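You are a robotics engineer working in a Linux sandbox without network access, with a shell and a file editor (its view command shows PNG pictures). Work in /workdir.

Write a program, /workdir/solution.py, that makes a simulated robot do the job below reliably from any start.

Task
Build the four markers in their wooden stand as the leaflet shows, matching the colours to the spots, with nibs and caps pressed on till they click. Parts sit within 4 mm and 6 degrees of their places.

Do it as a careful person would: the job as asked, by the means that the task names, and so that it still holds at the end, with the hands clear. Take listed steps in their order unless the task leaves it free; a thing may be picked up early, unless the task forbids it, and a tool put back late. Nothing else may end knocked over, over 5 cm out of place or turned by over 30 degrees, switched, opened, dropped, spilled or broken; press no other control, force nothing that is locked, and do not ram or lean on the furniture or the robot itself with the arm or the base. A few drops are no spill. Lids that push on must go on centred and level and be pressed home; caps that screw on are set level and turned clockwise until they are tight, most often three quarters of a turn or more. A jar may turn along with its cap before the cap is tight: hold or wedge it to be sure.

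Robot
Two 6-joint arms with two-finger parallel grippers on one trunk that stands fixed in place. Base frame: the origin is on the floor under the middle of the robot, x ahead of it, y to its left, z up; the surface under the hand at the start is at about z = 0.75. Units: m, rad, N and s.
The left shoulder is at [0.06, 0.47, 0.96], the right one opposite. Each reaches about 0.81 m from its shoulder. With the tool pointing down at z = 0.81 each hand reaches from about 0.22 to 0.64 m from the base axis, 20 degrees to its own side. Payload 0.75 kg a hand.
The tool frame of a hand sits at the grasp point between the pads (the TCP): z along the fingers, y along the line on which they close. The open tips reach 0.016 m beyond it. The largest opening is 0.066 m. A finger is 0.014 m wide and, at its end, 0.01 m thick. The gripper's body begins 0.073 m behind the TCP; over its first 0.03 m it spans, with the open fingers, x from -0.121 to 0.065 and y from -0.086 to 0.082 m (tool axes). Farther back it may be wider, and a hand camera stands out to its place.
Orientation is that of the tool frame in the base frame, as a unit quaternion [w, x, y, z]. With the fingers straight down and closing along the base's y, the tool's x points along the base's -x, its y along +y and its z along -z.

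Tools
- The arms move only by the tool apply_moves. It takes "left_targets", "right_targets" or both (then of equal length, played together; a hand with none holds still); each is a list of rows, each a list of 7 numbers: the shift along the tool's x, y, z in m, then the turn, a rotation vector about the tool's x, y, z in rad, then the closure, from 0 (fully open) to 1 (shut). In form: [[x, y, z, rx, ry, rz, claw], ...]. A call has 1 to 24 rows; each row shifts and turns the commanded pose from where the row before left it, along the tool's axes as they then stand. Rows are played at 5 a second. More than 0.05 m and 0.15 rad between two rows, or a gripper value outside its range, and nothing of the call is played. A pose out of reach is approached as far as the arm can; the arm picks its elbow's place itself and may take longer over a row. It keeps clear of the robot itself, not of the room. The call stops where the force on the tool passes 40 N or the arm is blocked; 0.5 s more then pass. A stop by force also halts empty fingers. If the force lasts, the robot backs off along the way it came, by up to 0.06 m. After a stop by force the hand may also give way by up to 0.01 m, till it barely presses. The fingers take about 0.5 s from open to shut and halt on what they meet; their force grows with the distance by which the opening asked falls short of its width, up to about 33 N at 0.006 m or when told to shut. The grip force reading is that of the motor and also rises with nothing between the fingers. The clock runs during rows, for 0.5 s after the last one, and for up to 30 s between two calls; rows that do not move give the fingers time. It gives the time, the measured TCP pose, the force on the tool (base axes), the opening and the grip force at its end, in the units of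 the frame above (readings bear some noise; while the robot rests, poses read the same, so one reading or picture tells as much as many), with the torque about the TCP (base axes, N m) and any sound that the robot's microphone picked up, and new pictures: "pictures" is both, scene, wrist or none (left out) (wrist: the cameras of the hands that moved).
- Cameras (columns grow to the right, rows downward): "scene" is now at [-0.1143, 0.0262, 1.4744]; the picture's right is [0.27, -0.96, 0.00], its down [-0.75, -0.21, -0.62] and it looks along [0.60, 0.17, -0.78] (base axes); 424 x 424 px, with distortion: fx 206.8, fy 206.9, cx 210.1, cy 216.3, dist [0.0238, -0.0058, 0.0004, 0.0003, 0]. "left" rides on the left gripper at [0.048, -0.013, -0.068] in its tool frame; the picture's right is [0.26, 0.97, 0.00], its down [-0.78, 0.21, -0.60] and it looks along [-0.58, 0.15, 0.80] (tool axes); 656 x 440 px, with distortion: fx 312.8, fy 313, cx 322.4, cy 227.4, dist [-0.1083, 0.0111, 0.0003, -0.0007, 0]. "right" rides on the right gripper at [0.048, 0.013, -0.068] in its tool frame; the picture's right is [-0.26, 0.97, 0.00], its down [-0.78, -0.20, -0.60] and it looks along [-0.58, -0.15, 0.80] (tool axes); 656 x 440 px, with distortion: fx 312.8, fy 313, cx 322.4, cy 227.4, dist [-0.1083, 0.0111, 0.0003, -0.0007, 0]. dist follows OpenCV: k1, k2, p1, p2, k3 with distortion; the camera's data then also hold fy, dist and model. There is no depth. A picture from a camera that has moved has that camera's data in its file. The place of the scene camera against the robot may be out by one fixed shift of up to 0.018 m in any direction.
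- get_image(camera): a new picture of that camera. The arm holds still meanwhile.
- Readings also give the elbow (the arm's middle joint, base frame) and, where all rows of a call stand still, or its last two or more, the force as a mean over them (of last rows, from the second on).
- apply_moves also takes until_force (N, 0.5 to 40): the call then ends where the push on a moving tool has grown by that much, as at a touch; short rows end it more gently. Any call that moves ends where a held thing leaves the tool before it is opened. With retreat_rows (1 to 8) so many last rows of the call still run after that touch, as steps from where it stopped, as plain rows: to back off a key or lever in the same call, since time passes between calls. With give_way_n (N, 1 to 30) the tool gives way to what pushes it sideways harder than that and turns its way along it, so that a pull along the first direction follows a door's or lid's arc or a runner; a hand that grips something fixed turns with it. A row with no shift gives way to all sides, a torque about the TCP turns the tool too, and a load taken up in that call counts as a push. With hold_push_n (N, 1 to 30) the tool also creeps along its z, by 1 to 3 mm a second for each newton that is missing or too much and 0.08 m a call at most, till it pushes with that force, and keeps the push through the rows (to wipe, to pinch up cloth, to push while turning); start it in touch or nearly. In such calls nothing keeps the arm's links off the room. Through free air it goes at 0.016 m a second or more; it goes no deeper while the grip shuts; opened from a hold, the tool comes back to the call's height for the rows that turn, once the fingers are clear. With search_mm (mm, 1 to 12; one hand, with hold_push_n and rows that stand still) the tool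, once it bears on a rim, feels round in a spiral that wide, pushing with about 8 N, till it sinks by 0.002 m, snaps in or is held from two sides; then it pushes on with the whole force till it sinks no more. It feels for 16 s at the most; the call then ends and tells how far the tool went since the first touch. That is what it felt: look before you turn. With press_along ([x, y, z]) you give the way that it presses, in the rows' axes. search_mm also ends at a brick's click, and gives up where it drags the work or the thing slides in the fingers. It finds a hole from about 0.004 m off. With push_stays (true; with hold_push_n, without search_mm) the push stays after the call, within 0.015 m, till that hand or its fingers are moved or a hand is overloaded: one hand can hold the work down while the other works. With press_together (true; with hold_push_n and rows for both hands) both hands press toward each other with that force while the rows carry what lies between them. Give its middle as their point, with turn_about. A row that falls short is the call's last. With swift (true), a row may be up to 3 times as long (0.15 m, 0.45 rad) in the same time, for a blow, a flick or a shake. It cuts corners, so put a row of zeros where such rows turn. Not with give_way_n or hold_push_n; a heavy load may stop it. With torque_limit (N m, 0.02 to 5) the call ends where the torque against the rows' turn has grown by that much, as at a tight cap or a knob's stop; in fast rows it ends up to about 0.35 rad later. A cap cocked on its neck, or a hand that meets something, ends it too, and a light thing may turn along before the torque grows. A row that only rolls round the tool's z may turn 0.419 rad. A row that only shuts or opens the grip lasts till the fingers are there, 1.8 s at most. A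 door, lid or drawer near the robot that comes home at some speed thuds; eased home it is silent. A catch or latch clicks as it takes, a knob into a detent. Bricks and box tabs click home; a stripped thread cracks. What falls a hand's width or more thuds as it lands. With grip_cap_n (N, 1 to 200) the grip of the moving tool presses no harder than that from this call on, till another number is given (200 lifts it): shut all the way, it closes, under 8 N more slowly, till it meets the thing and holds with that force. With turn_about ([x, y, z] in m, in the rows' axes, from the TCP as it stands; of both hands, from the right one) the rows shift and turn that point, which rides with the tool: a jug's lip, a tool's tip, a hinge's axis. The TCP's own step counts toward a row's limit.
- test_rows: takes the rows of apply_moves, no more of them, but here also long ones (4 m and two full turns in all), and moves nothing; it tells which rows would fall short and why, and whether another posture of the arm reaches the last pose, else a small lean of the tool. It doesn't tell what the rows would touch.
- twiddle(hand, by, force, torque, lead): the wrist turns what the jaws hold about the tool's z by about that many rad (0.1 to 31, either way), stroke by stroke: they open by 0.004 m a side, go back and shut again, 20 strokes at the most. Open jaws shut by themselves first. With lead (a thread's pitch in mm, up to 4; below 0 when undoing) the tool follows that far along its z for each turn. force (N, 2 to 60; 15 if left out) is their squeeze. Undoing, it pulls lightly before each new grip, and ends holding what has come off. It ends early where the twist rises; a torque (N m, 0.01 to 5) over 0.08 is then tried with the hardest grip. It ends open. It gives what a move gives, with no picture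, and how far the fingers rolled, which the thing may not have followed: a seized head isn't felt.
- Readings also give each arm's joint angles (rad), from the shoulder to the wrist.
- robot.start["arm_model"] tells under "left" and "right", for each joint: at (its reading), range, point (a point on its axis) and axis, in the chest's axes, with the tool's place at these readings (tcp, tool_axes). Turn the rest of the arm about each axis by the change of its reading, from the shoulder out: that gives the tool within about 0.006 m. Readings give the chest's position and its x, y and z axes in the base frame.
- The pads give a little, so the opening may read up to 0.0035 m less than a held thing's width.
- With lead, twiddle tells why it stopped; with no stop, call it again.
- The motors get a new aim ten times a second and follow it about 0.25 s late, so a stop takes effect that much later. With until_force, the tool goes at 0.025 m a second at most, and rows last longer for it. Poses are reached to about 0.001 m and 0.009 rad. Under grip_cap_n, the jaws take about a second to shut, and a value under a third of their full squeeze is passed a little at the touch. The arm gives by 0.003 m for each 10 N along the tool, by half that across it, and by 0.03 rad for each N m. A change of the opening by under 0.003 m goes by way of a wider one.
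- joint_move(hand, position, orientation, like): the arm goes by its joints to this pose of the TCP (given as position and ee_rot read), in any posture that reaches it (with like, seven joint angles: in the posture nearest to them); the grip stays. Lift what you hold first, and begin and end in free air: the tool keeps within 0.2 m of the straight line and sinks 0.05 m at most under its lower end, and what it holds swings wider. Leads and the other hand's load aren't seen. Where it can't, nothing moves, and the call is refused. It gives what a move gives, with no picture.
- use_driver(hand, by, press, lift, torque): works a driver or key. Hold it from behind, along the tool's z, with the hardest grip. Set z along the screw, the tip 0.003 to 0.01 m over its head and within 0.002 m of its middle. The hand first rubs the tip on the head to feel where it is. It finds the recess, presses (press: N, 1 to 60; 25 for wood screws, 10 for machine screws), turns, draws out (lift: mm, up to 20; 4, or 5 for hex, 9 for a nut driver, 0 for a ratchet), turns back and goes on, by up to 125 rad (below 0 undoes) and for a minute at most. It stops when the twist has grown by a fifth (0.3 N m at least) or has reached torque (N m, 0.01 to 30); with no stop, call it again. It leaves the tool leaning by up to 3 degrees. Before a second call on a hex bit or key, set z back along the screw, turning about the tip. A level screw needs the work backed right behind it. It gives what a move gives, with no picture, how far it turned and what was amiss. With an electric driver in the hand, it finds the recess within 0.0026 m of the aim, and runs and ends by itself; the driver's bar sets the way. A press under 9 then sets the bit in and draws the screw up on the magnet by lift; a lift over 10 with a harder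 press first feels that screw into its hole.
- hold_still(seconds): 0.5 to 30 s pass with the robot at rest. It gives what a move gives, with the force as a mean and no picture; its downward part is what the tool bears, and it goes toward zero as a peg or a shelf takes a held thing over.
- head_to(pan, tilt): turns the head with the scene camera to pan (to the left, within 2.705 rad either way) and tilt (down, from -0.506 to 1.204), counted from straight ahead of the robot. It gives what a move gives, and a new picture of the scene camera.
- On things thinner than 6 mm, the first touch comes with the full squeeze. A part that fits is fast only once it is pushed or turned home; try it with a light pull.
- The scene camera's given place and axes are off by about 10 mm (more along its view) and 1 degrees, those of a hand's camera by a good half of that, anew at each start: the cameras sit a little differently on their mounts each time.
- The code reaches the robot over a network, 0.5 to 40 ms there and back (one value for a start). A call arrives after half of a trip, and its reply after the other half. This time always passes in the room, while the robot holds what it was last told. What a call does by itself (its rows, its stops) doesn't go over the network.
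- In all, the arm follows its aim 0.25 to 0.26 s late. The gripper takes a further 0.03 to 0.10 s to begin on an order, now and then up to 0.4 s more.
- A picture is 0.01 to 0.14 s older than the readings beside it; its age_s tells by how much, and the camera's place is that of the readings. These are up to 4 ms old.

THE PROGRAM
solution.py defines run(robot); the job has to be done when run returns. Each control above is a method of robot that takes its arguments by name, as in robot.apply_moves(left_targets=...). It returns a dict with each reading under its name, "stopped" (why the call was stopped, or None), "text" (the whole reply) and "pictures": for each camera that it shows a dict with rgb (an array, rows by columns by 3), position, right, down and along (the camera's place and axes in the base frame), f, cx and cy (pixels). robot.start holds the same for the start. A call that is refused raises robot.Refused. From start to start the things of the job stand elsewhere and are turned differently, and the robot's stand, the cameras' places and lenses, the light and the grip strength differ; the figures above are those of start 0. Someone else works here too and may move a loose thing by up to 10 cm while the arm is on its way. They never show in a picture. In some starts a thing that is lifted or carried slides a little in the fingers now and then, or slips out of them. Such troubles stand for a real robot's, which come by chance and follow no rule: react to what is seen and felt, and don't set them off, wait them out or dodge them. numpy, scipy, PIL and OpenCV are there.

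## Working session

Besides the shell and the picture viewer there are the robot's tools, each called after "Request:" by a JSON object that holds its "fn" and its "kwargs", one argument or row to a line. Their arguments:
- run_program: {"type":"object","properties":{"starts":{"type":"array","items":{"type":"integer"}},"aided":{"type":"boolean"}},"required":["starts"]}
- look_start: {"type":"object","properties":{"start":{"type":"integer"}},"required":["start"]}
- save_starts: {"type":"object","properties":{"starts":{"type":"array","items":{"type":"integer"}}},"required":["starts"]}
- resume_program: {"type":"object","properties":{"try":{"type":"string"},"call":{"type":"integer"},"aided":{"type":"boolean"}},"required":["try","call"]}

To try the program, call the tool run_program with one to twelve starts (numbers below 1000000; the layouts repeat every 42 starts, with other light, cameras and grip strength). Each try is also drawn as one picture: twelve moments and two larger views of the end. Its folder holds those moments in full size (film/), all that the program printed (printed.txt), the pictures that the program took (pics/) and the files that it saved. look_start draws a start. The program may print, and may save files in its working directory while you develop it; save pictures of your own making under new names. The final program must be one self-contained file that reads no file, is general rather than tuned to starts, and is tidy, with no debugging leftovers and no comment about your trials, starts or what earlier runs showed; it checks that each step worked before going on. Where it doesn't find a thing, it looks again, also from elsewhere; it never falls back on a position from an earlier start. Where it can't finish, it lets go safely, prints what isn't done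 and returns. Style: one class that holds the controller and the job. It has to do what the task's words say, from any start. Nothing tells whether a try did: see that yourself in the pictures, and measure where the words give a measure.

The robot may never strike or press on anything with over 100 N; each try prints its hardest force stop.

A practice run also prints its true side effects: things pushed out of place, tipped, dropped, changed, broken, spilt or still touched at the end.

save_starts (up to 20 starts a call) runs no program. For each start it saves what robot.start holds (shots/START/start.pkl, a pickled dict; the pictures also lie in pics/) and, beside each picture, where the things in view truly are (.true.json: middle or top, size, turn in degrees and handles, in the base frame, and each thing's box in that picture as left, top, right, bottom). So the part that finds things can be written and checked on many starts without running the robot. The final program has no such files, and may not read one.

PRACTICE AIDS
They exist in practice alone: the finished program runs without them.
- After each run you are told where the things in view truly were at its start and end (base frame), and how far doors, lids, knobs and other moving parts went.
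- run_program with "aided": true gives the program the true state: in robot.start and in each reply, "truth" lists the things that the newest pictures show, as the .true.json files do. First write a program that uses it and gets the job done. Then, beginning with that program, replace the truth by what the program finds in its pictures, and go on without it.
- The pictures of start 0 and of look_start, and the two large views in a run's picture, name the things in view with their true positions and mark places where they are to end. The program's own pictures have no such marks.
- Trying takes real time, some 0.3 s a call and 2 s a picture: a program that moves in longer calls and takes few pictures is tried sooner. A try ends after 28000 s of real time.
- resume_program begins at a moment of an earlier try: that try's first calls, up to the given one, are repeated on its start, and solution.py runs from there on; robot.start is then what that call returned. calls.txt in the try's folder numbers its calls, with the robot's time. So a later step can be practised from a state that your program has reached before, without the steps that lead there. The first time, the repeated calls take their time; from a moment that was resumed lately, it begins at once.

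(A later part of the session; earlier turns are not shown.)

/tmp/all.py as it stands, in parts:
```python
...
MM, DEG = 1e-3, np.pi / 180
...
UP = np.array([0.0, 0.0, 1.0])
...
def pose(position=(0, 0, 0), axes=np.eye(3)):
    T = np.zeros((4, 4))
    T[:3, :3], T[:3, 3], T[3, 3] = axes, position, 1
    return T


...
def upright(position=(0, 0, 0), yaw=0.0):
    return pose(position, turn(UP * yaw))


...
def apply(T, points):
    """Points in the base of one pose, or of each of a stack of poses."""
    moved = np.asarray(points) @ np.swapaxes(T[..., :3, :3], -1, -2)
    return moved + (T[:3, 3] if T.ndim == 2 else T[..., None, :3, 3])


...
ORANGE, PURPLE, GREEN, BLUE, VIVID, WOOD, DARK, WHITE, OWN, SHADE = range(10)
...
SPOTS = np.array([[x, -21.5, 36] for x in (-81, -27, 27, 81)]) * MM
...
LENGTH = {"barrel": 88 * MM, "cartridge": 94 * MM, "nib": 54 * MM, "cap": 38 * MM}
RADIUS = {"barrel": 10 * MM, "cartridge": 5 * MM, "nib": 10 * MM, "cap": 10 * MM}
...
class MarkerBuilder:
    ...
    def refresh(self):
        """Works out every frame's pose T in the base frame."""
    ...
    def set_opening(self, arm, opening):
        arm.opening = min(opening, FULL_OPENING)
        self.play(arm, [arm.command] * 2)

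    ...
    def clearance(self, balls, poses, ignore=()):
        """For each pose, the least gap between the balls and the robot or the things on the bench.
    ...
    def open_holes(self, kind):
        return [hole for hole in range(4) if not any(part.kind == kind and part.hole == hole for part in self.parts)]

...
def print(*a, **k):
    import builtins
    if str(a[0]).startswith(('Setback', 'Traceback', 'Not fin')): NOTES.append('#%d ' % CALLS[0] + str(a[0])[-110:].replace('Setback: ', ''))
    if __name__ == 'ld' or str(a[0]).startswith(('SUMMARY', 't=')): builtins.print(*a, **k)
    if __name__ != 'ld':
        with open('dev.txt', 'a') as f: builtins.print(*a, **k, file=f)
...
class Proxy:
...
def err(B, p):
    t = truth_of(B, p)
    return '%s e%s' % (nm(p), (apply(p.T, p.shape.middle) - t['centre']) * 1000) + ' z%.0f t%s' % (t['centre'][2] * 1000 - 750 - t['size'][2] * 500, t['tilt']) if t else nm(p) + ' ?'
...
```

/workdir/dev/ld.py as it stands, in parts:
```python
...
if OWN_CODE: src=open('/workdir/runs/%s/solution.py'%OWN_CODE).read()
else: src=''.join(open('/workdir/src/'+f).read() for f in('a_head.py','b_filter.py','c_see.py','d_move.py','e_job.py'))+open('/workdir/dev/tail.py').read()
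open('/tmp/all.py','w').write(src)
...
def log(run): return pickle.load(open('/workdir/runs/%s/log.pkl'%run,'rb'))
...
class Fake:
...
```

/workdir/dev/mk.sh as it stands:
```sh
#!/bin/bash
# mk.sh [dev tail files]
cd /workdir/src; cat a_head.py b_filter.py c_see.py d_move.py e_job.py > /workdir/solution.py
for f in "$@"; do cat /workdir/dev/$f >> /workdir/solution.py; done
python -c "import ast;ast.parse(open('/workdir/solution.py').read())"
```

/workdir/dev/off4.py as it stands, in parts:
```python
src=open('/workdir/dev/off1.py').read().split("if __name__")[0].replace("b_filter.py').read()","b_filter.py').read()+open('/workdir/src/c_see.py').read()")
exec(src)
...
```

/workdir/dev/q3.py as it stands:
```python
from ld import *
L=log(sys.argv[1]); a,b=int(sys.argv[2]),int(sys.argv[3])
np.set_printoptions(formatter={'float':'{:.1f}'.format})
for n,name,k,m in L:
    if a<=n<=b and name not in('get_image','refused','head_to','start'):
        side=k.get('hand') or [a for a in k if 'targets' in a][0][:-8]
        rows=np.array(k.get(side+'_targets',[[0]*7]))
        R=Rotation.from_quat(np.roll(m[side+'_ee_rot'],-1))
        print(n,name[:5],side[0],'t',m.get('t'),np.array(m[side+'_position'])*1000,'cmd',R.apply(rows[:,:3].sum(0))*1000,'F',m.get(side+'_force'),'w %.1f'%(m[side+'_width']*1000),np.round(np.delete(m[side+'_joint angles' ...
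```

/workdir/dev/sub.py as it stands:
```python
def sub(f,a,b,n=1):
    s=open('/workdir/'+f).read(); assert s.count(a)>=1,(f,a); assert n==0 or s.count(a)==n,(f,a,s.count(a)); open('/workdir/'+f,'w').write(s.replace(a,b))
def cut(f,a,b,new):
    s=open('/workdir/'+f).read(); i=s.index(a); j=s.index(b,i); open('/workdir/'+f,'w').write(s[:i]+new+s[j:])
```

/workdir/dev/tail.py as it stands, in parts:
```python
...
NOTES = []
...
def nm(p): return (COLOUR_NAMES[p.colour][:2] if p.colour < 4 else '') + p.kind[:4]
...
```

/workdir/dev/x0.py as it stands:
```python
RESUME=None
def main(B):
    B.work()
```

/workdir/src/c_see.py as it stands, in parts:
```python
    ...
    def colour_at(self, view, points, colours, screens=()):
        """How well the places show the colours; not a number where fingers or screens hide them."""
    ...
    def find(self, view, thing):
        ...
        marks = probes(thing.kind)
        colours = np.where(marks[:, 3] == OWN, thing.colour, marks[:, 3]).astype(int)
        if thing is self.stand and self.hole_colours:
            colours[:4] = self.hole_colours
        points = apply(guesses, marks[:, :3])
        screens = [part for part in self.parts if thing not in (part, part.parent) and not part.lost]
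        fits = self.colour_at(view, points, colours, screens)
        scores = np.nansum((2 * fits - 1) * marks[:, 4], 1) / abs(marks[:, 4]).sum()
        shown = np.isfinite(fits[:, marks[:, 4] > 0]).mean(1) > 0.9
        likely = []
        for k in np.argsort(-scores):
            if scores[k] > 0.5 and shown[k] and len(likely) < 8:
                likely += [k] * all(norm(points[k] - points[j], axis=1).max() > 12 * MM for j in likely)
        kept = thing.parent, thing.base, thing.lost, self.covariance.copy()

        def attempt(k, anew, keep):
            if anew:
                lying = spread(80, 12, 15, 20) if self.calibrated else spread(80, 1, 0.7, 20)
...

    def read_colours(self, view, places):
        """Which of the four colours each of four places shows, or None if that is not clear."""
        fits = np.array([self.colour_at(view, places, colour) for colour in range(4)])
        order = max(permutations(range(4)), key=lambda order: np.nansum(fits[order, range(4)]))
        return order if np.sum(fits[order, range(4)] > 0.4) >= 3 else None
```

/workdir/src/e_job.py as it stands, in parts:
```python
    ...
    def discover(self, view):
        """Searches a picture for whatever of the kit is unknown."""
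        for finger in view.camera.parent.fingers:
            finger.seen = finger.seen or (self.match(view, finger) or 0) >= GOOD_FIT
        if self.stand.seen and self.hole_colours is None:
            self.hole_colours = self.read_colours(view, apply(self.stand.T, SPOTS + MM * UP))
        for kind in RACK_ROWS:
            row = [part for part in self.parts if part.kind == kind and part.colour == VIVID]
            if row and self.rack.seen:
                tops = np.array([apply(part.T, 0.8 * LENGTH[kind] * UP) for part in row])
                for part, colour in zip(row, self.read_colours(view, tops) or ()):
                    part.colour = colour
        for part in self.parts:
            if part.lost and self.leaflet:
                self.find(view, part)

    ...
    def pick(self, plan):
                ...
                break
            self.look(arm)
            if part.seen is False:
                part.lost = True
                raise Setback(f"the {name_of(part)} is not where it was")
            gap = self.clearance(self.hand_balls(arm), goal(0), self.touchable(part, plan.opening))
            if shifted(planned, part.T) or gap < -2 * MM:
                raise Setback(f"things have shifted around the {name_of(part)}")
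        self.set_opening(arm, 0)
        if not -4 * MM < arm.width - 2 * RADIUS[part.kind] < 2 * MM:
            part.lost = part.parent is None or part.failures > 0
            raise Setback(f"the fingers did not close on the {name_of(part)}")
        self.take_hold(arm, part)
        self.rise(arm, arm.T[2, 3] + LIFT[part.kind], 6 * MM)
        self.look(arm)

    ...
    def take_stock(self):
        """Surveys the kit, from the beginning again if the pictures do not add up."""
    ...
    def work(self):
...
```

```bash
cd /workdir/dev; cat > /tmp/e.py <<'E'
import sys; sys.path.insert(0,'/workdir/dev')
from sub import *
J='src/e_job.py'; C='src/c_see.py'
sub(C,'''        shown = np.isfinite(fits[:, marks[:, 4] > 0]).mean(1) > 0.9
''','''        shown = np.isfinite(fits[:, marks[:, 4] > 0]).mean(1) > (0.9 if thing in self.parts else 0.75)
''')
sub(C,'''        return order if np.sum(fits[order, range(4)] > 0.4) >= 3 else None
''','''        return order if np.all(fits[order, range(4)] > 0.4) else None
''')
cut(J,'''        if self.stand.seen and self.hole_colours is None:''','''        for part in self.parts:
            if part.lost and self.leaflet''','''        # Marks repeat along a block, so it counts as found only where all four colours show on it.
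        if self.stand.seen and self.hole_colours is None:
            self.hole_colours = self.read_colours(view, apply(self.stand.T, SPOTS + MM * UP))
            self.stand.lost = self.hole_colours is None
        for kind in ("cap", "cartridge"):
            row = [part for part in self.parts if part.kind == kind and part.colour == VIVID]
            if row and self.rack.seen and not self.rack.lost:
                colours = self.read_colours(view, np.array([apply(part.T, 0.8 * LENGTH[kind] * UP) for part in row]))
                self.rack.lost = kind == "cap" and colours is None
                for part, colour in zip(row, colours or ()):
                    part.colour = colour
''')
sub(J,'''        self.set_opening(arm, 0)
''','''        for opening in (2 * RADIUS[part.kind] + 4 * MM, 2 * RADIUS[part.kind], 0):
            self.set_opening(arm, opening)
''')
E
python /tmp/e.py; cat rs.py; cat > /tmp/b.py <<'E'
import sys; sys.path.insert(0,'/workdir/dev')
from ld import *
class D(Dev):
    verbose=0; saving=False
    def read_colours(s,view,places):
        fits=np.array([s.colour_at(view,places,c) for c in range(4)]); r=super().read_colours(view,places)
        print('  #%d'%s.robot.n,np.round(fits.max(0),2).tolist(),r); return r
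for run in sys.argv[1:]:
    print(run); B=D(Proxy(Fake(run,0,60)))
    try: B.take_stock(); print('ok',err(B,B.stand))
    except End: print('end',err(B,B.stand))
E
python /tmp/b.py 036_start42{1,3,4,5,7} 2>&1 | cut -c1-150
```

```text
# replays the survey pictures of runs with the current vision code
from ld import *
V=int(os.environ.get('V',0))
for run in sys.argv[1:]:
    F=Fake(run); R=Proxy(F); B=Dev(R); B.verbose=V; B.saving=False; B.overlay=lambda n:bool(os.environ.get('O'))
    B.add_kit(); B.mat=B.find_mat(loadpic('/workdir/runs/%s/pics/000_scene.png'%run))
    views=[]; out=[]; t0=time.process_time()
    while F.L and len(views)<int(os.environ.get('N',14)):
        n,name,k,m=F.L[0]
        if name=='refused': F.L.pop(0); continue
        if name=='head_to': B.mat=B.find_mat(R.head_to()['pictures']['scene']); continue
        if name!='get_image': B.read(getattr(R,name)()); continue
        arm=B.arms[k['camera']=='right']; v=B.look(arm); views.append(v)
        B.discover(v)
        if len(views)>=2 and not(B.leaflet or B.stand.lost or B.rack.lost): B.find_leaflet(views)
        out.append(arm.side[0]+':'+'R'*bool(B.rack.seen)+'S'*bool(B.stand.seen)+'-'+''.join(nm(p)[0] for p in [B.stand,B.rack]+B.parts[:4] if p.lost)+('' if B.hole_colours else 'H')+('P' if any(p.colour==VIVID for p in B.parts) else ''))
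    print(run,' '.join(out),'cpu %.0f'%(time.process_time()-t0)); print('    ',' '.join(err(B,p).split(' z')[0] for p in [B.stand]+B.parts[:5]), 'sd',np.sqrt(np.diag(B.covariance)[B.stand.slots][:2])*1000)
    if os.environ.get('RES'):
        for v in views:
            if norm(v.eye[:3,3]-B.stand.T[:3,3])>.45: continue
            e=visible_edges(v,v.eye,B.stand,[]); 
            if len(e.points)<50: continue
            find_edges(v,e,3); er,w,J=edge_errors(v,inv(v.eye)@B.stand.T,e,1.5); g=norm(J[:,:2],axis=1)
            P=e.points*1000; hole=(abs(P[:,1]-8)<12)&(abs(P[:,0])<95); spot=e.colours==VIVID; out=~hole&~spot
            print('   ',' '.join('%s %.2f (%.2f)'%(n,np.average((er/g*1000)[m],weights=w[m]+1e-9),w[m].mean()) for n,m in (('hole',hole),('spot',spot),('out',out)) if m.any()))
036_start421
  #6 [1.0, 1.0, 1.0, 1.0] (0, 1, 2, 3)
  #6 [nan, 1.0, 1.0, 1.0] None
  #9 [1.0, 1.0, 1.0, 1.0] (1, 3, 0, 2)
DIVERGED at 11 joint_move apply_moves
end stan e[-362.0 -207.0 -750.0] z0 t0
036_start423
  #7 [1.0, 1.0, 1.0, 1.0] (0, 1, 2, 3)
  #7 [1.0, 1.0, 1.0, 1.0] (0, 1, 2, 3)
  #7 [1.0, 1.0, 1.0, 1.0] (1, 3, 0, 2)
ok stan e[8.1 0.3 -0.1] z0 t0
036_start424
  #7 [1.0, 1.0, 1.0, nan] None
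  #7 [1.0, 1.0, 0.6000000238418579, 1.0] (0, 1, 2, 3)
  #7 [1.0, 1.0, 1.0, 1.0] (1, 3, 0, 2)
  #21 [1.0, 1.0, 1.0, 1.0] (0, 1, 2, 3)
ok stan e[3.6 -5.7 -0.1] z0 t0
036_start425
  #7 [1.0, 1.0, 1.0, 0.4000000059604645] None
  #7 [1.0, 1.0, 0.9700000286102295, 1.0] (0, 1, 2, 3)
  #7 [1.0, 1.0, 1.0, 1.0] (1, 3, 0, 2)
  #21 [1.0, 1.0, 1.0, 1.0] (0, 1, 2, 3)
ok stan e[0.8 1.0 -0.2] z0 t0
036_start427
  #7 [1.0, 1.0, 1.0, 1.0] (0, 1, 2, 3)
  #7 [1.0, 1.0, 1.0, 1.0] (1, 3, 0, 2)
  #21 [1.0, 1.0, 1.0, 1.0] (0, 1, 2, 3)
ok stan e[3.0 -1.8 -0.1] z0 t0
```

```bash
cd /workdir/dev; cat > /tmp/e.py <<'E'
import sys; sys.path.insert(0,'/workdir/dev')
from sub import *
J='src/e_job.py'; C='src/c_see.py'
sub(C,'''    def read_colours(self, view, places):
        """Which of the four colours each of four places shows, or None if that is not clear."""''','''    def read_colours(self, view, places, needed=4):
        """Which of the four colours each of four places shows, or None if too few of them are clear."""''')
sub(C,'np.all(fits[order, range(4)] > 0.4) else','np.sum(fits[order, range(4)] > 0.4) >= needed else')
sub(J,'''        for kind in ("cap", "cartridge"):
''','''        for kind, needed in (("cap", 4), ("cartridge", 3)):
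''')
sub(J,'''                colours = self.read_colours(view, np.array([apply(part.T, 0.8 * LENGTH[kind] * UP) for part in row]))
''','''                tops = np.array([apply(part.T, 0.8 * LENGTH[kind] * UP) for part in row])
                colours = self.read_colours(view, tops, needed)
''')
E
python /tmp/e.py; sed -i 's/def read_colours(s,view,places):/def read_colours(s,view,places,n=4):/; s/read_colours(view,places)/read_colours(view,places,n)/' /tmp/b.py; python /tmp/b.py 036_start421 | tail -2;  ./mk.sh tail.py x0.py
cat > chk.py <<'E'
# chk.py runs: end state from the last truth that the log holds for each thing
from ld import *
for run in sys.argv[1:]:
    print(run, [l.strip()[:300] for l in open('/workdir/runs/%s/dev.txt'%run) if l.startswith('SUMMARY')])
E
ls ../runs/036_start421 | grep -v pkl
```

```text
DIVERGED at 22 joint_move apply_moves
end stan e[4.8 -0.9 -0.0] z0 t0
calls.txt
dev.txt
film
film.png
pics
printed.txt
solution.py
```

Request:
{"fn": "run_program", "kwargs": {
  "starts": [466,470,472,473,474,475,478,479],
  "aided": true
}}

```text
start 466: the program ran to its end; ended at 1104 s after 735 calls; force stops 0; side effects: none; picture: runs/037_start466/film.png
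truly, at the start (base frame, m): marker stand middle [0.363, 0.125, 0.768], turned 93.0 degrees; orange marker barrel middle [0.359, 0.33, 0.775], turned -95.0 degrees; orange ink cartridge middle [0.42, -0.105, 0.802], turned -90.0 degrees; purple marker barrel middle [0.36, 0.416, 0.775], turned -90.0 degrees; purple ink cartridge middle [0.42, -0.205, 0.802], turned -90.0 degrees; green marker barrel middle [0.362, 0.275, 0.775], turned -90.0 degrees; green ink cartridge middle [0.42, -0.055, 0.802], turned -90.0 degrees; blue marker barrel middle [0.362, 0.375, 0.775], turned -90.0 degrees; blue ink cartridge middle [0.42, -0.155, 0.802], turned -90.0 degrees; marker nib middle [0.36, -0.055, 0.797], turned -90.0 degrees; orange round cap middle [0.3, -0.205, 0.789], turned -90.0 degrees; marker nib middle [0.36, -0.105, 0.797], turned -90.0 degrees; purple round cap middle [0.3, -0.155, 0.789], turned -90.0 degrees; marker nib middle [0.36, -0.155, 0.797], turned -90.0 degrees; green round cap middle [0.3, -0.105, 0.789], turned -90.0 degrees; marker nib middle [0.36, -0.205, 0.797], turned -90.0 degrees
truly, at the end (base frame, m): marker stand middle [0.362, 0.124, 0.768], turned 92.0 degrees; orange marker barrel middle [0.358, 0.044, 0.802], turned -178.0 degrees; purple marker barrel middle [0.356, 0.098, 0.802], turned -178.0 degrees; green marker barrel middle [0.354, 0.151, 0.802], turned -178.0 degrees; blue marker barrel middle [0.351, 0.205, 0.802], turned -88.0 degrees; marker nib middle [0.354, 0.151, 0.865], turned 92.0 degrees; orange round cap middle [0.358, 0.044, 0.883], turned 122.0 degrees; marker nib middle [0.351, 0.205, 0.865], turned 168.0 degrees; purple round cap middle [0.356, 0.098, 0.883], turned 62.0 degrees; marker nib middle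 [0.358, 0.044, 0.865], turned 162.0 degrees; green round cap middle [0.354, 0.151, 0.883], turned 32.0 degrees; marker nib middle [0.356, 0.098, 0.865], turned 151.0 degrees; blue round cap middle [0.351, 0.205, 0.883], turned -88.0 degrees; wooden pumpkin middle [0.31, 0.58, 0.775], turned -90.0 degrees; plywood bat middle [0.358, 0.572, 0.772], turned -90.0 degrees; plywood ghost middle [0.4, 0.57, 0.788], turned -90.0 degrees
SUMMARY ['#440 the nib did not go in']
t=1104 calls=735 cpu=185

start 470: the program ran to its end; ended at 992 s after 682 calls; force stops 0; side effects: none; picture: runs/037_start470/film.png
truly, at the start (base frame, m): marker stand middle [0.354, 0.151, 0.768], turned -1.0 degrees; orange marker barrel middle [0.362, 0.375, 0.775], turned -90.0 degrees; orange ink cartridge middle [0.42, -0.055, 0.802], turned -90.0 degrees; purple marker barrel middle [0.358, 0.473, 0.775], turned -90.0 degrees; purple ink cartridge middle [0.42, -0.155, 0.802], turned -90.0 degrees; green marker barrel middle [0.36, 0.334, 0.775], turned -93.0 degrees; green ink cartridge middle [0.42, -0.005, 0.802], turned -90.0 degrees; blue marker barrel middle [0.362, 0.425, 0.775], turned -90.0 degrees; blue ink cartridge middle [0.42, -0.105, 0.802], turned -90.0 degrees; marker nib middle [0.36, -0.005, 0.797], turned -90.0 degrees; orange round cap middle [0.3, -0.155, 0.789], turned -90.0 degrees; marker nib middle [0.36, -0.055, 0.797], turned -90.0 degrees; purple round cap middle [0.3, -0.105, 0.789], turned -90.0 degrees; marker nib middle [0.36, -0.105, 0.797], turned -90.0 degrees; green round cap middle [0.3, -0.055, 0.789], turned -90.0 degrees; marker nib middle [0.36, -0.155, 0.797], turned -90.0 degrees
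truly, at the end (base frame, m): marker stand middle [0.355, 0.15, 0.768], turned -1.0 degrees; orange marker barrel middle [0.274, 0.159, 0.802], turned 179.0 degrees; purple marker barrel middle [0.329, 0.158, 0.802], turned 179.0 degrees; green marker barrel middle [0.383, 0.157, 0.802], turned 179.0 degrees; blue marker barrel middle [0.437, 0.157, 0.802], turned 179.0 degrees; marker nib middle [0.437, 0.157, 0.865], turned -91.0 degrees; orange round cap middle [0.274, 0.159, 0.883], turned 58.0 degrees; marker nib middle [0.383, 0.157, 0.865], turned -62.0 degrees; purple round cap middle [0.329, 0.158, 0.883], turned 150.0 degrees; marker nib middle [0.329, 0.158, 0.865], turned 104.0 degrees; green round cap middle [0.383, 0.157, 0.883], turned -62.0 degrees; marker nib middle [0.274, 0.159, 0.865], turned 164.0 degrees; blue round cap middle [0.437, 0.157, 0.883], turned -120.0 degrees; crimper frame middle [0.333, -0.535, 0.803], turned -90.0 degrees; wooden pumpkin middle [0.31, 0.63, 0.775], turned -90.0 degrees; tall tree middle [0.442, 0.616, 0.809], turned -90.0 degrees
SUMMARY []
t=992 calls=682 cpu=159

start 472: the program ran to its end; ended at 972 s after 679 calls; force stops 0; side effects: none; picture: runs/037_start472/film.png
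truly, at the start (base frame, m): marker stand middle [0.344, 0.059, 0.768], turned 45.0 degrees; orange marker barrel middle [0.312, 0.275, 0.775], turned -90.0 degrees; orange ink cartridge middle [0.37, -0.155, 0.802], turned -90.0 degrees; purple marker barrel middle [0.308, 0.375, 0.775], turned -90.0 degrees; purple ink cartridge middle [0.37, -0.255, 0.802], turned -90.0 degrees; green marker barrel middle [0.306, 0.215, 0.775], turned -89.0 degrees; green ink cartridge middle [0.37, -0.105, 0.802], turned -90.0 degrees; blue marker barrel middle [0.309, 0.332, 0.775], turned -88.0 degrees; blue ink cartridge middle [0.37, -0.205, 0.802], turned -90.0 degrees; marker nib middle [0.31, -0.105, 0.797], turned -90.0 degrees; orange round cap middle [0.25, -0.255, 0.789], turned -90.0 degrees; marker nib middle [0.31, -0.155, 0.797], turned -90.0 degrees; purple round cap middle [0.25, -0.205, 0.789], turned -90.0 degrees; marker nib middle [0.31, -0.205, 0.797], turned -90.0 degrees; green round cap middle [0.25, -0.155, 0.789], turned -90.0 degrees; marker nib middle [0.31, -0.255, 0.797], turned -90.0 degrees
truly, at the end (base frame, m): marker stand middle [0.344, 0.058, 0.768], turned 45.0 degrees; orange marker barrel middle [0.282, 0.006, 0.802], turned 136.0 degrees; purple marker barrel middle [0.32, 0.044, 0.802], turned -135.0 degrees; green marker barrel middle [0.358, 0.082, 0.802], turned -135.0 degrees; blue marker barrel middle [0.396, 0.121, 0.802], turned -135.0 degrees; marker nib middle [0.396, 0.121, 0.865], turned -90.0 degrees; orange round cap middle [0.282, 0.006, 0.883], turned 165.0 degrees; marker nib middle [0.358, 0.082, 0.865], turned 60.0 degrees; purple round cap middle [0.32, 0.044, 0.883], turned 60.0 degrees; marker nib middle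 [0.32, 0.044, 0.865], turned 135.0 degrees; green round cap middle [0.358, 0.082, 0.883], turned -60.0 degrees; marker nib middle [0.282, 0.006, 0.865], turned 93.0 degrees; blue round cap middle [0.396, 0.121, 0.883], turned -45.0 degrees; plywood moon middle [0.434, 0.56, 0.815], turned -90.0 degrees; forked tree middle [0.392, 0.602, 0.809], turned -90.0 degrees; tall tree middle [0.392, 0.516, 0.809], turned -90.0 degrees
SUMMARY []
t=972 calls=679 cpu=167

start 473: the program ran to its end; ended at 943 s after 668 calls; force stops 0; side effects: none; picture: runs/037_start473/film.png
truly, at the start (base frame, m): marker stand middle [0.397, 0.053, 0.768], turned -14.0 degrees; orange marker barrel middle [0.362, 0.325, 0.775], turned -90.0 degrees; orange ink cartridge middle [0.42, -0.105, 0.802], turned -90.0 degrees; purple marker barrel middle [0.356, 0.424, 0.775], turned -85.0 degrees; purple ink cartridge middle [0.42, -0.205, 0.802], turned -90.0 degrees; green marker barrel middle [0.364, 0.278, 0.775], turned -82.0 degrees; green ink cartridge middle [0.42, -0.055, 0.802], turned -90.0 degrees; blue marker barrel middle [0.362, 0.375, 0.775], turned -90.0 degrees; blue ink cartridge middle [0.42, -0.155, 0.802], turned -90.0 degrees; marker nib middle [0.36, -0.055, 0.797], turned -90.0 degrees; orange round cap middle [0.3, -0.205, 0.789], turned -90.0 degrees; marker nib middle [0.36, -0.105, 0.797], turned -90.0 degrees; purple round cap middle [0.3, -0.155, 0.789], turned -90.0 degrees; marker nib middle [0.36, -0.155, 0.797], turned -90.0 degrees; green round cap middle [0.3, -0.105, 0.789], turned -90.0 degrees; marker nib middle [0.36, -0.205, 0.797], turned -90.0 degrees
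truly, at the end (base frame, m): marker stand middle [0.4, 0.051, 0.768], turned -14.0 degrees; orange marker barrel middle [0.324, 0.078, 0.802], turned -104.0 degrees; purple marker barrel middle [0.376, 0.065, 0.802], turned -104.0 degrees; green marker barrel middle [0.428, 0.051, 0.802], turned 166.0 degrees; blue marker barrel middle [0.481, 0.038, 0.802], turned -104.0 degrees; marker nib middle [0.481, 0.038, 0.865], turned -59.0 degrees; orange round cap middle [0.324, 0.078, 0.883], turned 62.0 degrees; marker nib middle [0.428, 0.051, 0.865], turned -60.0 degrees; purple round cap middle [0.376, 0.065, 0.883], turned 61.0 degrees; marker nib middle [0.376, 0.065, 0.865], turned 169.0 degrees; green round cap middle [0.428, 0.051, 0.883], turned -60.0 degrees; marker nib middle [0.324, 0.078, 0.865], turned 152.0 degrees; blue round cap middle [0.481, 0.038, 0.883], turned -74.0 degrees; wooden pumpkin middle [0.31, 0.58, 0.775], turned -90.0 degrees; plywood bat middle [0.358, 0.572, 0.772], turned -90.0 degrees; tall tree middle [0.442, 0.566, 0.809], turned -90.0 degrees
SUMMARY []
t=943 calls=668 cpu=180

start 474: the program ran to its end; ended at 954 s after 685 calls; force stops 0; side effects: none; picture: runs/037_start474/film.png
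truly, at the start (base frame, m): marker stand middle [0.478, 0.053, 0.768], turned 91.0 degrees; orange marker barrel middle [0.362, 0.276, 0.775], turned -85.0 degrees; orange ink cartridge middle [0.42, -0.155, 0.802], turned -90.0 degrees; purple marker barrel middle [0.36, 0.384, 0.775], turned -88.0 degrees; purple ink cartridge middle [0.42, -0.255, 0.802], turned -90.0 degrees; green marker barrel middle [0.362, 0.225, 0.775], turned -90.0 degrees; green ink cartridge middle [0.42, -0.105, 0.802], turned -90.0 degrees; blue marker barrel middle [0.362, 0.331, 0.775], turned -93.0 degrees; blue ink cartridge middle [0.42, -0.205, 0.802], turned -90.0 degrees; marker nib middle [0.36, -0.105, 0.797], turned -90.0 degrees; orange round cap middle [0.3, -0.255, 0.789], turned -90.0 degrees; marker nib middle [0.36, -0.155, 0.797], turned -90.0 degrees; purple round cap middle [0.3, -0.205, 0.789], turned -90.0 degrees; marker nib middle [0.36, -0.205, 0.797], turned -90.0 degrees; green round cap middle [0.3, -0.155, 0.789], turned -90.0 degrees; marker nib middle [0.36, -0.255, 0.797], turned -90.0 degrees
truly, at the end (base frame, m): marker stand middle [0.482, 0.047, 0.768], turned 91.0 degrees; orange marker barrel middle [0.476, -0.033, 0.802], turned -179.0 degrees; purple marker barrel middle [0.475, 0.02, 0.802], turned -179.0 degrees; green marker barrel middle [0.475, 0.074, 0.802], turned -89.0 degrees; blue marker barrel middle [0.474, 0.128, 0.802], turned -89.0 degrees; marker nib middle [0.475, 0.02, 0.865], turned -74.0 degrees; orange round cap middle [0.476, -0.033, 0.883], turned 63.0 degrees; marker nib middle [0.476, -0.033, 0.865], turned 62.0 degrees; purple round cap middle [0.475, 0.02, 0.883], turned 61.0 degrees; marker nib middle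 [0.475, 0.074, 0.865], turned 105.0 degrees; green round cap middle [0.475, 0.074, 0.883], turned -30.0 degrees; marker nib middle [0.474, 0.128, 0.865], turned 150.0 degrees; blue round cap middle [0.474, 0.128, 0.883], turned -74.0 degrees; wooden pumpkin middle [0.31, 0.53, 0.775], turned -90.0 degrees; wooden pumpkin middle [0.31, 0.59, 0.775], turned -90.0 degrees; plywood gravestone middle [0.358, 0.602, 0.779], turned -90.0 degrees
SUMMARY []
t=954 calls=685 cpu=153

start 475: the program ran to its end; ended at 987 s after 711 calls; force stops 0; side effects: none; picture: runs/037_start475/film.png
truly, at the start (base frame, m): marker stand middle [0.446, 0.103, 0.768], turned -27.0 degrees; orange marker barrel middle [0.413, 0.324, 0.775], turned -86.0 degrees; orange ink cartridge middle [0.47, -0.105, 0.802], turned -90.0 degrees; purple marker barrel middle [0.413, 0.414, 0.775], turned -91.0 degrees; purple ink cartridge middle [0.47, -0.205, 0.802], turned -90.0 degrees; green marker barrel middle [0.417, 0.266, 0.775], turned -87.0 degrees; green ink cartridge middle [0.47, -0.055, 0.802], turned -90.0 degrees; blue marker barrel middle [0.412, 0.375, 0.775], turned -90.0 degrees; blue ink cartridge middle [0.47, -0.155, 0.802], turned -90.0 degrees; marker nib middle [0.41, -0.055, 0.797], turned -90.0 degrees; orange round cap middle [0.35, -0.205, 0.789], turned -90.0 degrees; marker nib middle [0.41, -0.105, 0.797], turned -90.0 degrees; purple round cap middle [0.35, -0.155, 0.789], turned -90.0 degrees; marker nib middle [0.41, -0.155, 0.797], turned -90.0 degrees; green round cap middle [0.35, -0.105, 0.789], turned -90.0 degrees; marker nib middle [0.41, -0.205, 0.797], turned -90.0 degrees
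truly, at the end (base frame, m): marker stand middle [0.447, 0.102, 0.768], turned -28.0 degrees; orange marker barrel middle [0.379, 0.146, 0.802], turned -117.0 degrees; purple marker barrel middle [0.427, 0.121, 0.802], turned -118.0 degrees; green marker barrel middle [0.475, 0.096, 0.802], turned -118.0 degrees; blue marker barrel middle [0.523, 0.071, 0.802], turned -118.0 degrees; marker nib middle [0.523, 0.071, 0.865], turned -59.0 degrees; orange round cap middle [0.379, 0.146, 0.883], turned 63.0 degrees; marker nib middle [0.475, 0.096, 0.865], turned -59.0 degrees; purple round cap middle [0.427, 0.121, 0.883], turned 169.0 degrees; marker nib middle [0.427, 0.121, 0.865], turned -44.0 degrees; green round cap middle [0.475, 0.096, 0.883], turned -73.0 degrees; marker nib middle [0.379, 0.146, 0.865], turned 161.0 degrees; blue round cap middle [0.523, 0.071, 0.883], turned -58.0 degrees; wooden pumpkin middle [0.36, 0.58, 0.775], turned -90.0 degrees; wooden pumpkin middle [0.36, 0.64, 0.775], turned -90.0 degrees; plywood bat middle [0.408, 0.572, 0.772], turned -90.0 degrees
SUMMARY ['#489 tback: stopped in row 2 (right hand): the held thing left the tool; the commanded pose is now the measured one', '#497 the nib is not where it was']
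t=987 calls=711 cpu=161

start 478: the program ran to its end; ended at 948 s after 669 calls; force stops 0; side effects: none; picture: runs/037_start478/film.png
truly, at the start (base frame, m): marker stand middle [0.391, 0.121, 0.768], turned 52.0 degrees; orange marker barrel middle [0.357, 0.336, 0.775], turned -94.0 degrees; orange ink cartridge middle [0.42, -0.105, 0.802], turned -90.0 degrees; purple marker barrel middle [0.362, 0.425, 0.775], turned -90.0 degrees; purple ink cartridge middle [0.42, -0.205, 0.802], turned -90.0 degrees; green marker barrel middle [0.357, 0.269, 0.775], turned -88.0 degrees; green ink cartridge middle [0.42, -0.055, 0.802], turned -90.0 degrees; blue marker barrel middle [0.361, 0.382, 0.775], turned -84.0 degrees; blue ink cartridge middle [0.42, -0.155, 0.802], turned -90.0 degrees; marker nib middle [0.36, -0.055, 0.797], turned -90.0 degrees; orange round cap middle [0.3, -0.205, 0.789], turned -90.0 degrees; marker nib middle [0.36, -0.105, 0.797], turned -90.0 degrees; purple round cap middle [0.3, -0.155, 0.789], turned -90.0 degrees; marker nib middle [0.36, -0.155, 0.797], turned -90.0 degrees; green round cap middle [0.3, -0.105, 0.789], turned -90.0 degrees; marker nib middle [0.36, -0.205, 0.797], turned -90.0 degrees
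truly, at the end (base frame, m): marker stand middle [0.391, 0.121, 0.768], turned 53.0 degrees; orange marker barrel middle [0.336, 0.062, 0.802], turned -127.0 degrees; purple marker barrel middle [0.369, 0.105, 0.802], turned -127.0 degrees; green marker barrel middle [0.402, 0.147, 0.802], turned -127.0 degrees; blue marker barrel middle [0.434, 0.19, 0.802], turned -128.0 degrees; marker nib middle [0.435, 0.19, 0.865], turned -53.0 degrees; orange round cap middle [0.336, 0.062, 0.883], turned 67.0 degrees; marker nib middle [0.402, 0.147, 0.865], turned 52.0 degrees; purple round cap middle [0.369, 0.105, 0.883], turned -38.0 degrees; marker nib middle [0.369, 0.105, 0.865], turned 142.0 degrees; green round cap middle [0.402, 0.147, 0.883], turned -67.0 degrees; marker nib middle [0.336, 0.062, 0.865], turned 157.0 degrees; blue round cap middle [0.435, 0.19, 0.883], turned -68.0 degrees; wooden pumpkin middle [0.31, 0.58, 0.775], turned -90.0 degrees; plywood bat middle [0.358, 0.572, 0.772], turned -90.0 degrees; plywood ghost middle [0.4, 0.57, 0.788], turned -90.0 degrees
SUMMARY []
t=948 calls=669 cpu=162

start 479: the program ran to its end; ended at 1044 s after 723 calls; force stops 0; side effects: none; picture: runs/037_start479/film.png
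truly, at the start (base frame, m): marker stand middle [0.428, 0.047, 0.768], turned -47.0 degrees; orange marker barrel middle [0.412, 0.275, 0.775], turned -90.0 degrees; orange ink cartridge middle [0.47, -0.155, 0.802], turned -90.0 degrees; purple marker barrel middle [0.405, 0.369, 0.775], turned -87.0 degrees; purple ink cartridge middle [0.47, -0.255, 0.802], turned -90.0 degrees; green marker barrel middle [0.409, 0.235, 0.775], turned -90.0 degrees; green ink cartridge middle [0.47, -0.105, 0.802], turned -90.0 degrees; blue marker barrel middle [0.408, 0.314, 0.775], turned -95.0 degrees; blue ink cartridge middle [0.47, -0.205, 0.802], turned -90.0 degrees; marker nib middle [0.41, -0.105, 0.797], turned -90.0 degrees; orange round cap middle [0.35, -0.255, 0.789], turned -90.0 degrees; marker nib middle [0.41, -0.155, 0.797], turned -90.0 degrees; purple round cap middle [0.35, -0.205, 0.789], turned -90.0 degrees; marker nib middle [0.41, -0.205, 0.797], turned -90.0 degrees; green round cap middle [0.35, -0.155, 0.789], turned -90.0 degrees; marker nib middle [0.41, -0.255, 0.797], turned -90.0 degrees
truly, at the end (base frame, m): marker stand middle [0.427, 0.048, 0.768], turned -47.0 degrees; orange marker barrel middle [0.377, 0.112, 0.802], turned -137.0 degrees; purple marker barrel middle [0.414, 0.073, 0.802], turned -137.0 degrees; green marker barrel middle [0.451, 0.034, 0.802], turned -137.0 degrees; blue marker barrel middle [0.488, -0.005, 0.802], turned -137.0 degrees; marker nib middle [0.377, 0.112, 0.865], turned -150.0 degrees; orange round cap middle [0.377, 0.112, 0.883], turned 148.0 degrees; marker nib middle [0.414, 0.073, 0.865], turned -165.0 degrees; purple round cap middle [0.414, 0.073, 0.883], turned 59.0 degrees; marker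 nib middle [0.488, -0.005, 0.865], turned 178.0 degrees; green round cap middle [0.451, 0.034, 0.883], turned 59.0 degrees; marker nib middle [0.451, 0.034, 0.865], turned 148.0 degrees; blue round cap middle [0.488, -0.005, 0.883], turned 151.0 degrees; wooden pumpkin middle [0.36, 0.53, 0.775], turned -90.0 degrees; wooden pumpkin middle [0.36, 0.59, 0.775], turned -90.0 degrees; plywood gravestone middle [0.408, 0.602, 0.779], turned -90.0 degrees
SUMMARY []
t=1044 calls=723 cpu=193
```

```bash
cd /workdir; sed -n '/^MOVE #48[0-9]/,/^MOVE #5/p' runs/037_start475/dev.txt | head -16 | cut -c1-165; echo; grep -B11 -A8 "did not go in" runs/037_start466/dev.txt | head -20 | cut -c1-150; cd dev;  python q3.py 037_start475 483 491 | cut -c1-110
```

```text
 #430 look r jump[0.3 0.4 1.3] R? SY n9 miss [] nib e[2.0 -4.0 0.4] z122 t1 sh0.62 stan e[2.7 -3.8 -0.1] z0 t0
 #431 look l jump[0.7 -0.3 0.7] RY SY n15 miss [] nib e[2.0 -4.0 0.2] z122 t1 sh0.74 stan e[2.7 -3.7 -0.1] z0 t0
 #433 look l jump[-0.0 0.1 0.0] RY SY n14 miss [] nib e[2.7 -4.1 -0.9] z100 t0 sh0.7 stan e[2.8 -3.8 -0.1] z0 t0
  LOWER #433 est miss [0.3 -1.1]
 #434 steer miss[-0.8 3.4 8.4] rot[-0.2 -1.1 -0.2] F[-0.6, -1.0, 9.1] [-0.6 3.8 7.3]
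 #435 steer miss[-0.4 3.1 8.5] rot[-0.2 -1.1 0.2] F[6.4, 11.8, -1.8] [0.0 1.1 7.4]
 #436 steer miss[0.5 1.7 8.4] rot[0.1 -1.1 -0.2] F[-7.4, -12.4, 5.9] [2.8 3.6 7.3]
 #437 steer miss[1.5 1.5 8.7] rot[0.3 -1.3 -0.2] F[9.1, 13.6, 0.3] [-0.4 2.8 7.6]
 #438 steer miss[0.4 2.8 7.5] rot[-0.0 -1.1 -0.2] F[-9.4, -12.4, 5.6] [3.0 2.3 6.5]
 #439 steer miss[2.0 2.1 7.8] rot[0.2 -0.9 -0.3] F[8.6, 13.8, -0.9] [0.4 0.8 6.8]
 #440 steer miss[2.0 2.1 8.1] rot[0.3 -0.9 -0.3] F[-5.5, -12.4, 6.0] [1.9 4.8 7.0]
Setback: the nib did not go in
REGROUP #440
MOVE #442 nib right tilt 36 h 24 drop 0 hole None merit 0.64 t=674
 #451 look r jump[0.5 -0.8 -0.4] RY S? n5 miss [] nib e[0.1 -3.5 0.2] z166 t1 sh0.52 stan e[2.8 -3.7 -0.1] z0 t0
 #452 look l jump[-0.8 -0.7 -0.1] RY S? n6 miss [] nib e[0.1 -3.5 -0.6] z166 t1 sh0.82 stan e[2.8 -3.8 -0.1] z0 t0
 #454 look r jump[-0.5 0.2 -0.2] RY S? n4 miss [] nib e[0.1 -4.2 0.9] z38 t1 sh0.54 stan e[2.8 -3.8 -0.1] z0 t0
 #455 look l jump[0.6 0.3 -0.4] RY S? n6 miss [] nib e[-0.5 -3.2 0.4] z38 t1 sh0.77 stan e[2.8 -3.8 -0.1] z0 t0
 #457 look l jump[-0.3 0.1 -0.0] RY S? n6 miss [] nib e[-1.0 -3.5 -0.4] z29 t0 sh0.69 stan e[2.8 -3.8 -0.1] z0 t0
  LOWER #457 est miss [0.4 -0.6]
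483 apply r t 673.8 [411.2 -158.5 855.9] cmd [-2.5 1.3 -9.8] F [4.4, 0.8, 3.7] w 35.9 [0.44, 0.73, 1.36, 0.73,
485 apply r t 676.2 [409.6 -156.5 812.8] cmd [4.7 2.8 -39.7] F [-13.5, -7.1, 4.7] w 35.9 [0.44, 0.81, 1.36, 0.
487 apply r t 678.6 [410.8 -156.2 801.4] cmd [1.4 -2.7 -13.5] F [-4.9, -2.3, 4.9] w 35.9 [0.44, 0.84, 1.36, 0.
488 apply r t 679.7 [411.6 -155.6 800.7] cmd [0.0 -0.0 -0.0] F [1.8, 0.7, 3.8] w 24.0 [0.44, 0.84, 1.36, 0.75,
489 apply r t 681.1 [411.5 -155.6 800.7] cmd [0.0 0.0 -0.0] F [-4.9, -2.3, 1.1] w 20.7 [0.44, 0.84, 1.36, 0.75
490 apply l t 682.5 [304.4 557.2 1063.6] cmd [-0.0 -0.0 -0.0] F [-3.4, -1.3, -3.5] w 65.9 [-0.36, -0.48, 2.04,
491 apply r t 685.9 [414.6 -155.4 870.2] cmd [5.4 2.4 84.8] F [4.5, 2.7, -5.7] w 20.6 [0.44, 0.71, 1.34, 0.73,
```

```bash
cd /workdir/dev; cat > mv.py <<'E'
# mv.py runs: when the stand truly moved by over 1.5 mm, and big forces
from ld import *
for run in sys.argv[1:]:
    last=None; out=[]; big=[]
    for n,name,k,m in log(run):
        if name=='refused': continue
        for t in m.get('truth') or []:
            if t['name']=='marker stand':
                c=np.array(t['centre'][:2])
                if last is not None and norm(c-last)>.0025: out.append('#%d %s'%(n,(c-last)*1000))
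                last=c
        for s in('left','right'):
            if name!='get_image' and norm(m.get(s+'_force',[0]))>22: big.append('#%d %.0f'%(n,norm(m[s+'_force'])))
    print(run,'moved',out,'forces',big[:10])
E
python mv.py $(cd ../runs; ls -d 036* 037*)
```

```text
036_start421 moved [] forces ['#2 25', '#3 26', '#4 25', '#5 25', '#41 27', '#42 26', '#188 22', '#324 28', '#325 31', '#483 23']
036_start423 moved [] forces ['#40 23', '#293 22', '#302 22', '#374 27', '#435 24', '#486 22', '#487 22', '#507 22', '#595 25', '#596 29']
036_start424 moved [] forces ['#46 28', '#47 27', '#287 24', '#335 27', '#336 24', '#337 22', '#344 31', '#345 27', '#346 23', '#355 29']
036_start425 moved [] forces ['#41 27', '#42 29', '#218 27', '#219 27', '#220 24', '#234 32', '#361 26', '#367 29', '#403 24', '#404 22']
036_start427 moved [] forces ['#36 27', '#37 27', '#42 27', '#43 27', '#220 24', '#221 23', '#229 27', '#266 25', '#267 28', '#268 25']
037_start466 moved [] forces ['#40 27', '#41 25', '#299 27', '#300 25', '#308 30', '#319 23', '#341 27', '#342 24', '#367 23', '#516 23']
037_start470 moved [] forces ['#4 23', '#5 22', '#33 27', '#34 26', '#39 26', '#40 25', '#105 23', '#106 23', '#153 24', '#154 24']
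037_start472 moved [] forces ['#36 23', '#42 25', '#314 27', '#315 23', '#320 28', '#339 24']
037_start473 moved [] forces ['#38 27', '#39 24', '#145 22', '#303 25', '#349 24', '#354 26']
037_start474 moved [] forces ['#273 26', '#274 26', '#275 24', '#280 29', '#301 23', '#312 24', '#353 25', '#355 23', '#356 24', '#378 24']
037_start475 moved [] forces ['#33 24', '#34 24', '#39 29', '#40 29', '#264 28', '#306 24', '#307 28', '#308 28', '#309 25', '#310 22']
037_start478 moved [] forces ['#35 29', '#36 26', '#41 23', '#42 23', '#252 22', '#303 24', '#550 22', '#632 22']
037_start479 moved [] forces ['#18 27', '#19 27', '#33 28', '#34 28', '#184 26', '#196 26', '#197 23', '#217 23', '#262 25', '#263 28']
```

```bash
cd /workdir; grep -A14 "REGROUP #489" runs/037_start475/dev.txt | head -15 | cut -c1-125; grep -o "stan e\[[^]]*\]" runs/037_start474/dev.txt | awk 'NR%20==0' | tr '\n' ' '; cd dev; python - <<'E'
from ld import *
last=None
for n,name,k,m in log('037_start474'):
    if name=='refused': continue
    for t in m.get('truth') or []:
        if t['name']=='marker stand':
            c=np.array(t['centre'][:2])
            if last is None or norm(c-last)>.0015: print(n,c*1000,end='; '); last=c
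E
```

```text
REGROUP #489
MOVE #492 nib right tilt 45 h 26 drop 0 hole 1 merit 1.55 t=687
 #497 look r jump[0.1 0.1 0.1] RY SY n5 miss ['orcap', 'nib'] nib e[44.0 59.2 12.4] z8 t90 sh0.01 stan e[2.2 5.2 0.1] z0 t0
Setback: the nib is not where it was
REGROUP #497
SEARCH #500 nib
 #505 look r jump[-0.4 -0.2 -0.2] RY SY n5 miss [] nib e[44.0 59.3 12.4] z8 t90 shNone stan e[2.3 5.1 0.1] z0 t0
 #509 look r jump[0.4 0.0 0.3] RY S? n6 miss [] nib e[44.0 59.3 12.4] z8 t90 shNone stan e[2.3 5.1 0.1] z0 t0
 #513 look r jump[0.2 0.6 -0.4] RY S? n5 miss [] nib e[6.4 5.3 0.5] z8 t90 sh0.77 stan e[2.3 5.1 0.1] z0 t0
FOUND #513 nib e[6.4 5.3 0.5] z8 t90 None None
MOVE #513 nib right tilt 90 h 19 drop 0 hole 1 merit 0.87 t=715
 #519 look r jump[0.3 -0.6 -0.2] RY S? n4 miss [] nib e[6.2 5.2 0.7] z8 t90 sh0.77 stan e[2.3 5.2 0.1] z0 t0
 #521 look r jump[0.5 1.1 0.6] RY S? n5 miss [] nib e[6.2 5.1 0.5] z8 t90 sh0.76 stan e[2.3 5.1 0.1] z0 t0
 #527 look r jump[-0.2 -0.6 -0.4] RY S? n3 miss [] nib e[5.3 5.1 0.8] z33 t90 sh0.69 stan e[2.3 5.1 0.1] z0 t0
 #536 look r jump[0.3 -0.2 -0.0] R? S? n2 miss [] nib e[1.1 4.6 0.1] z165 t0 sh0.65 stan e[2.2 5.1 0.1] z0 t0
stan e[5.1 -1.9 -0.2] stan e[3.3 -2.5 -0.4] stan e[3.4 -1.6 -0.5] stan e[3.4 -2.0 -0.6] stan e[4.1 -1.2 -0.6] stan e[3.0 -2.0 -0.6] stan e[4.4 -2.4 -0.7] 0 [478.0 53.0]; 113 [480.0 52.0]; 156 [480.0 50.0]; 198 [482.0 49.0]; 203 [482.0 47.0]; 
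```

```bash
cd /workdir/dev; cat > /tmp/e.py <<'E'
import sys; sys.path.insert(0,'/workdir/dev')
from sub import *
J='src/e_job.py'
sub(J,'''        for opening in (2 * RADIUS[part.kind] + 4 * MM, 2 * RADIUS[part.kind], 0):
''','''        for opening in (min(plan.opening, 2 * RADIUS[part.kind] + 6 * MM), 0):
''')
E
python /tmp/e.py; cat > x8.py <<'E'
RESUME=None
class Mv(Dev):
    count=0
    def shove(self,thing):
        rng=np.random.default_rng(self.robot.n)
        for _ in range(200):
            a=rng.uniform(0,2*np.pi); d=rng.uniform(.025,.1); c=apply(thing.T,thing.shape.middle)
            M=pose(c+d*np.array([np.cos(a),np.sin(a),0]))@upright(yaw=rng.uniform(-.3,.3))@pose(-c)
            T=M@thing.T
            if thing is not self.stand or self.clearance(np.array([[x,0,.02,.03] for x in np.linspace(-.08,.08,5)])+[0,0,.015,0],T[None],[thing]+[p for p in self.parts if p.hole is not None])[0]>0: break
        thing.base=M@thing.base; self.refresh(); print('SHOVE #%d'%self.robot.n,nm(thing),'%.0f'%(d*1000)); NOTES.append('#%d SHOVE %s %.0f'%(self.robot.n,nm(thing),d*1000))
    def next_move(self,kind):
        left=len(self.open_holes(kind)); key=(kind,left)
        self.done=getattr(self,'done',set())
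        if key not in self.done:
            self.done.add(key)
            if key in (('barrel',4),('barrel',2),('cartridge',3),('nib',2),('cap',2)): self.shove(self.stand)
            if key==('barrel',3): self.shove([p for p in self.parts if p.kind=='barrel' and p.hole is None][0])
        return super().next_move(kind)
def main(B):
    B.__class__=Mv
    B.work()
E
./mk.sh tail.py x8.py
```

```text
(no output)
```

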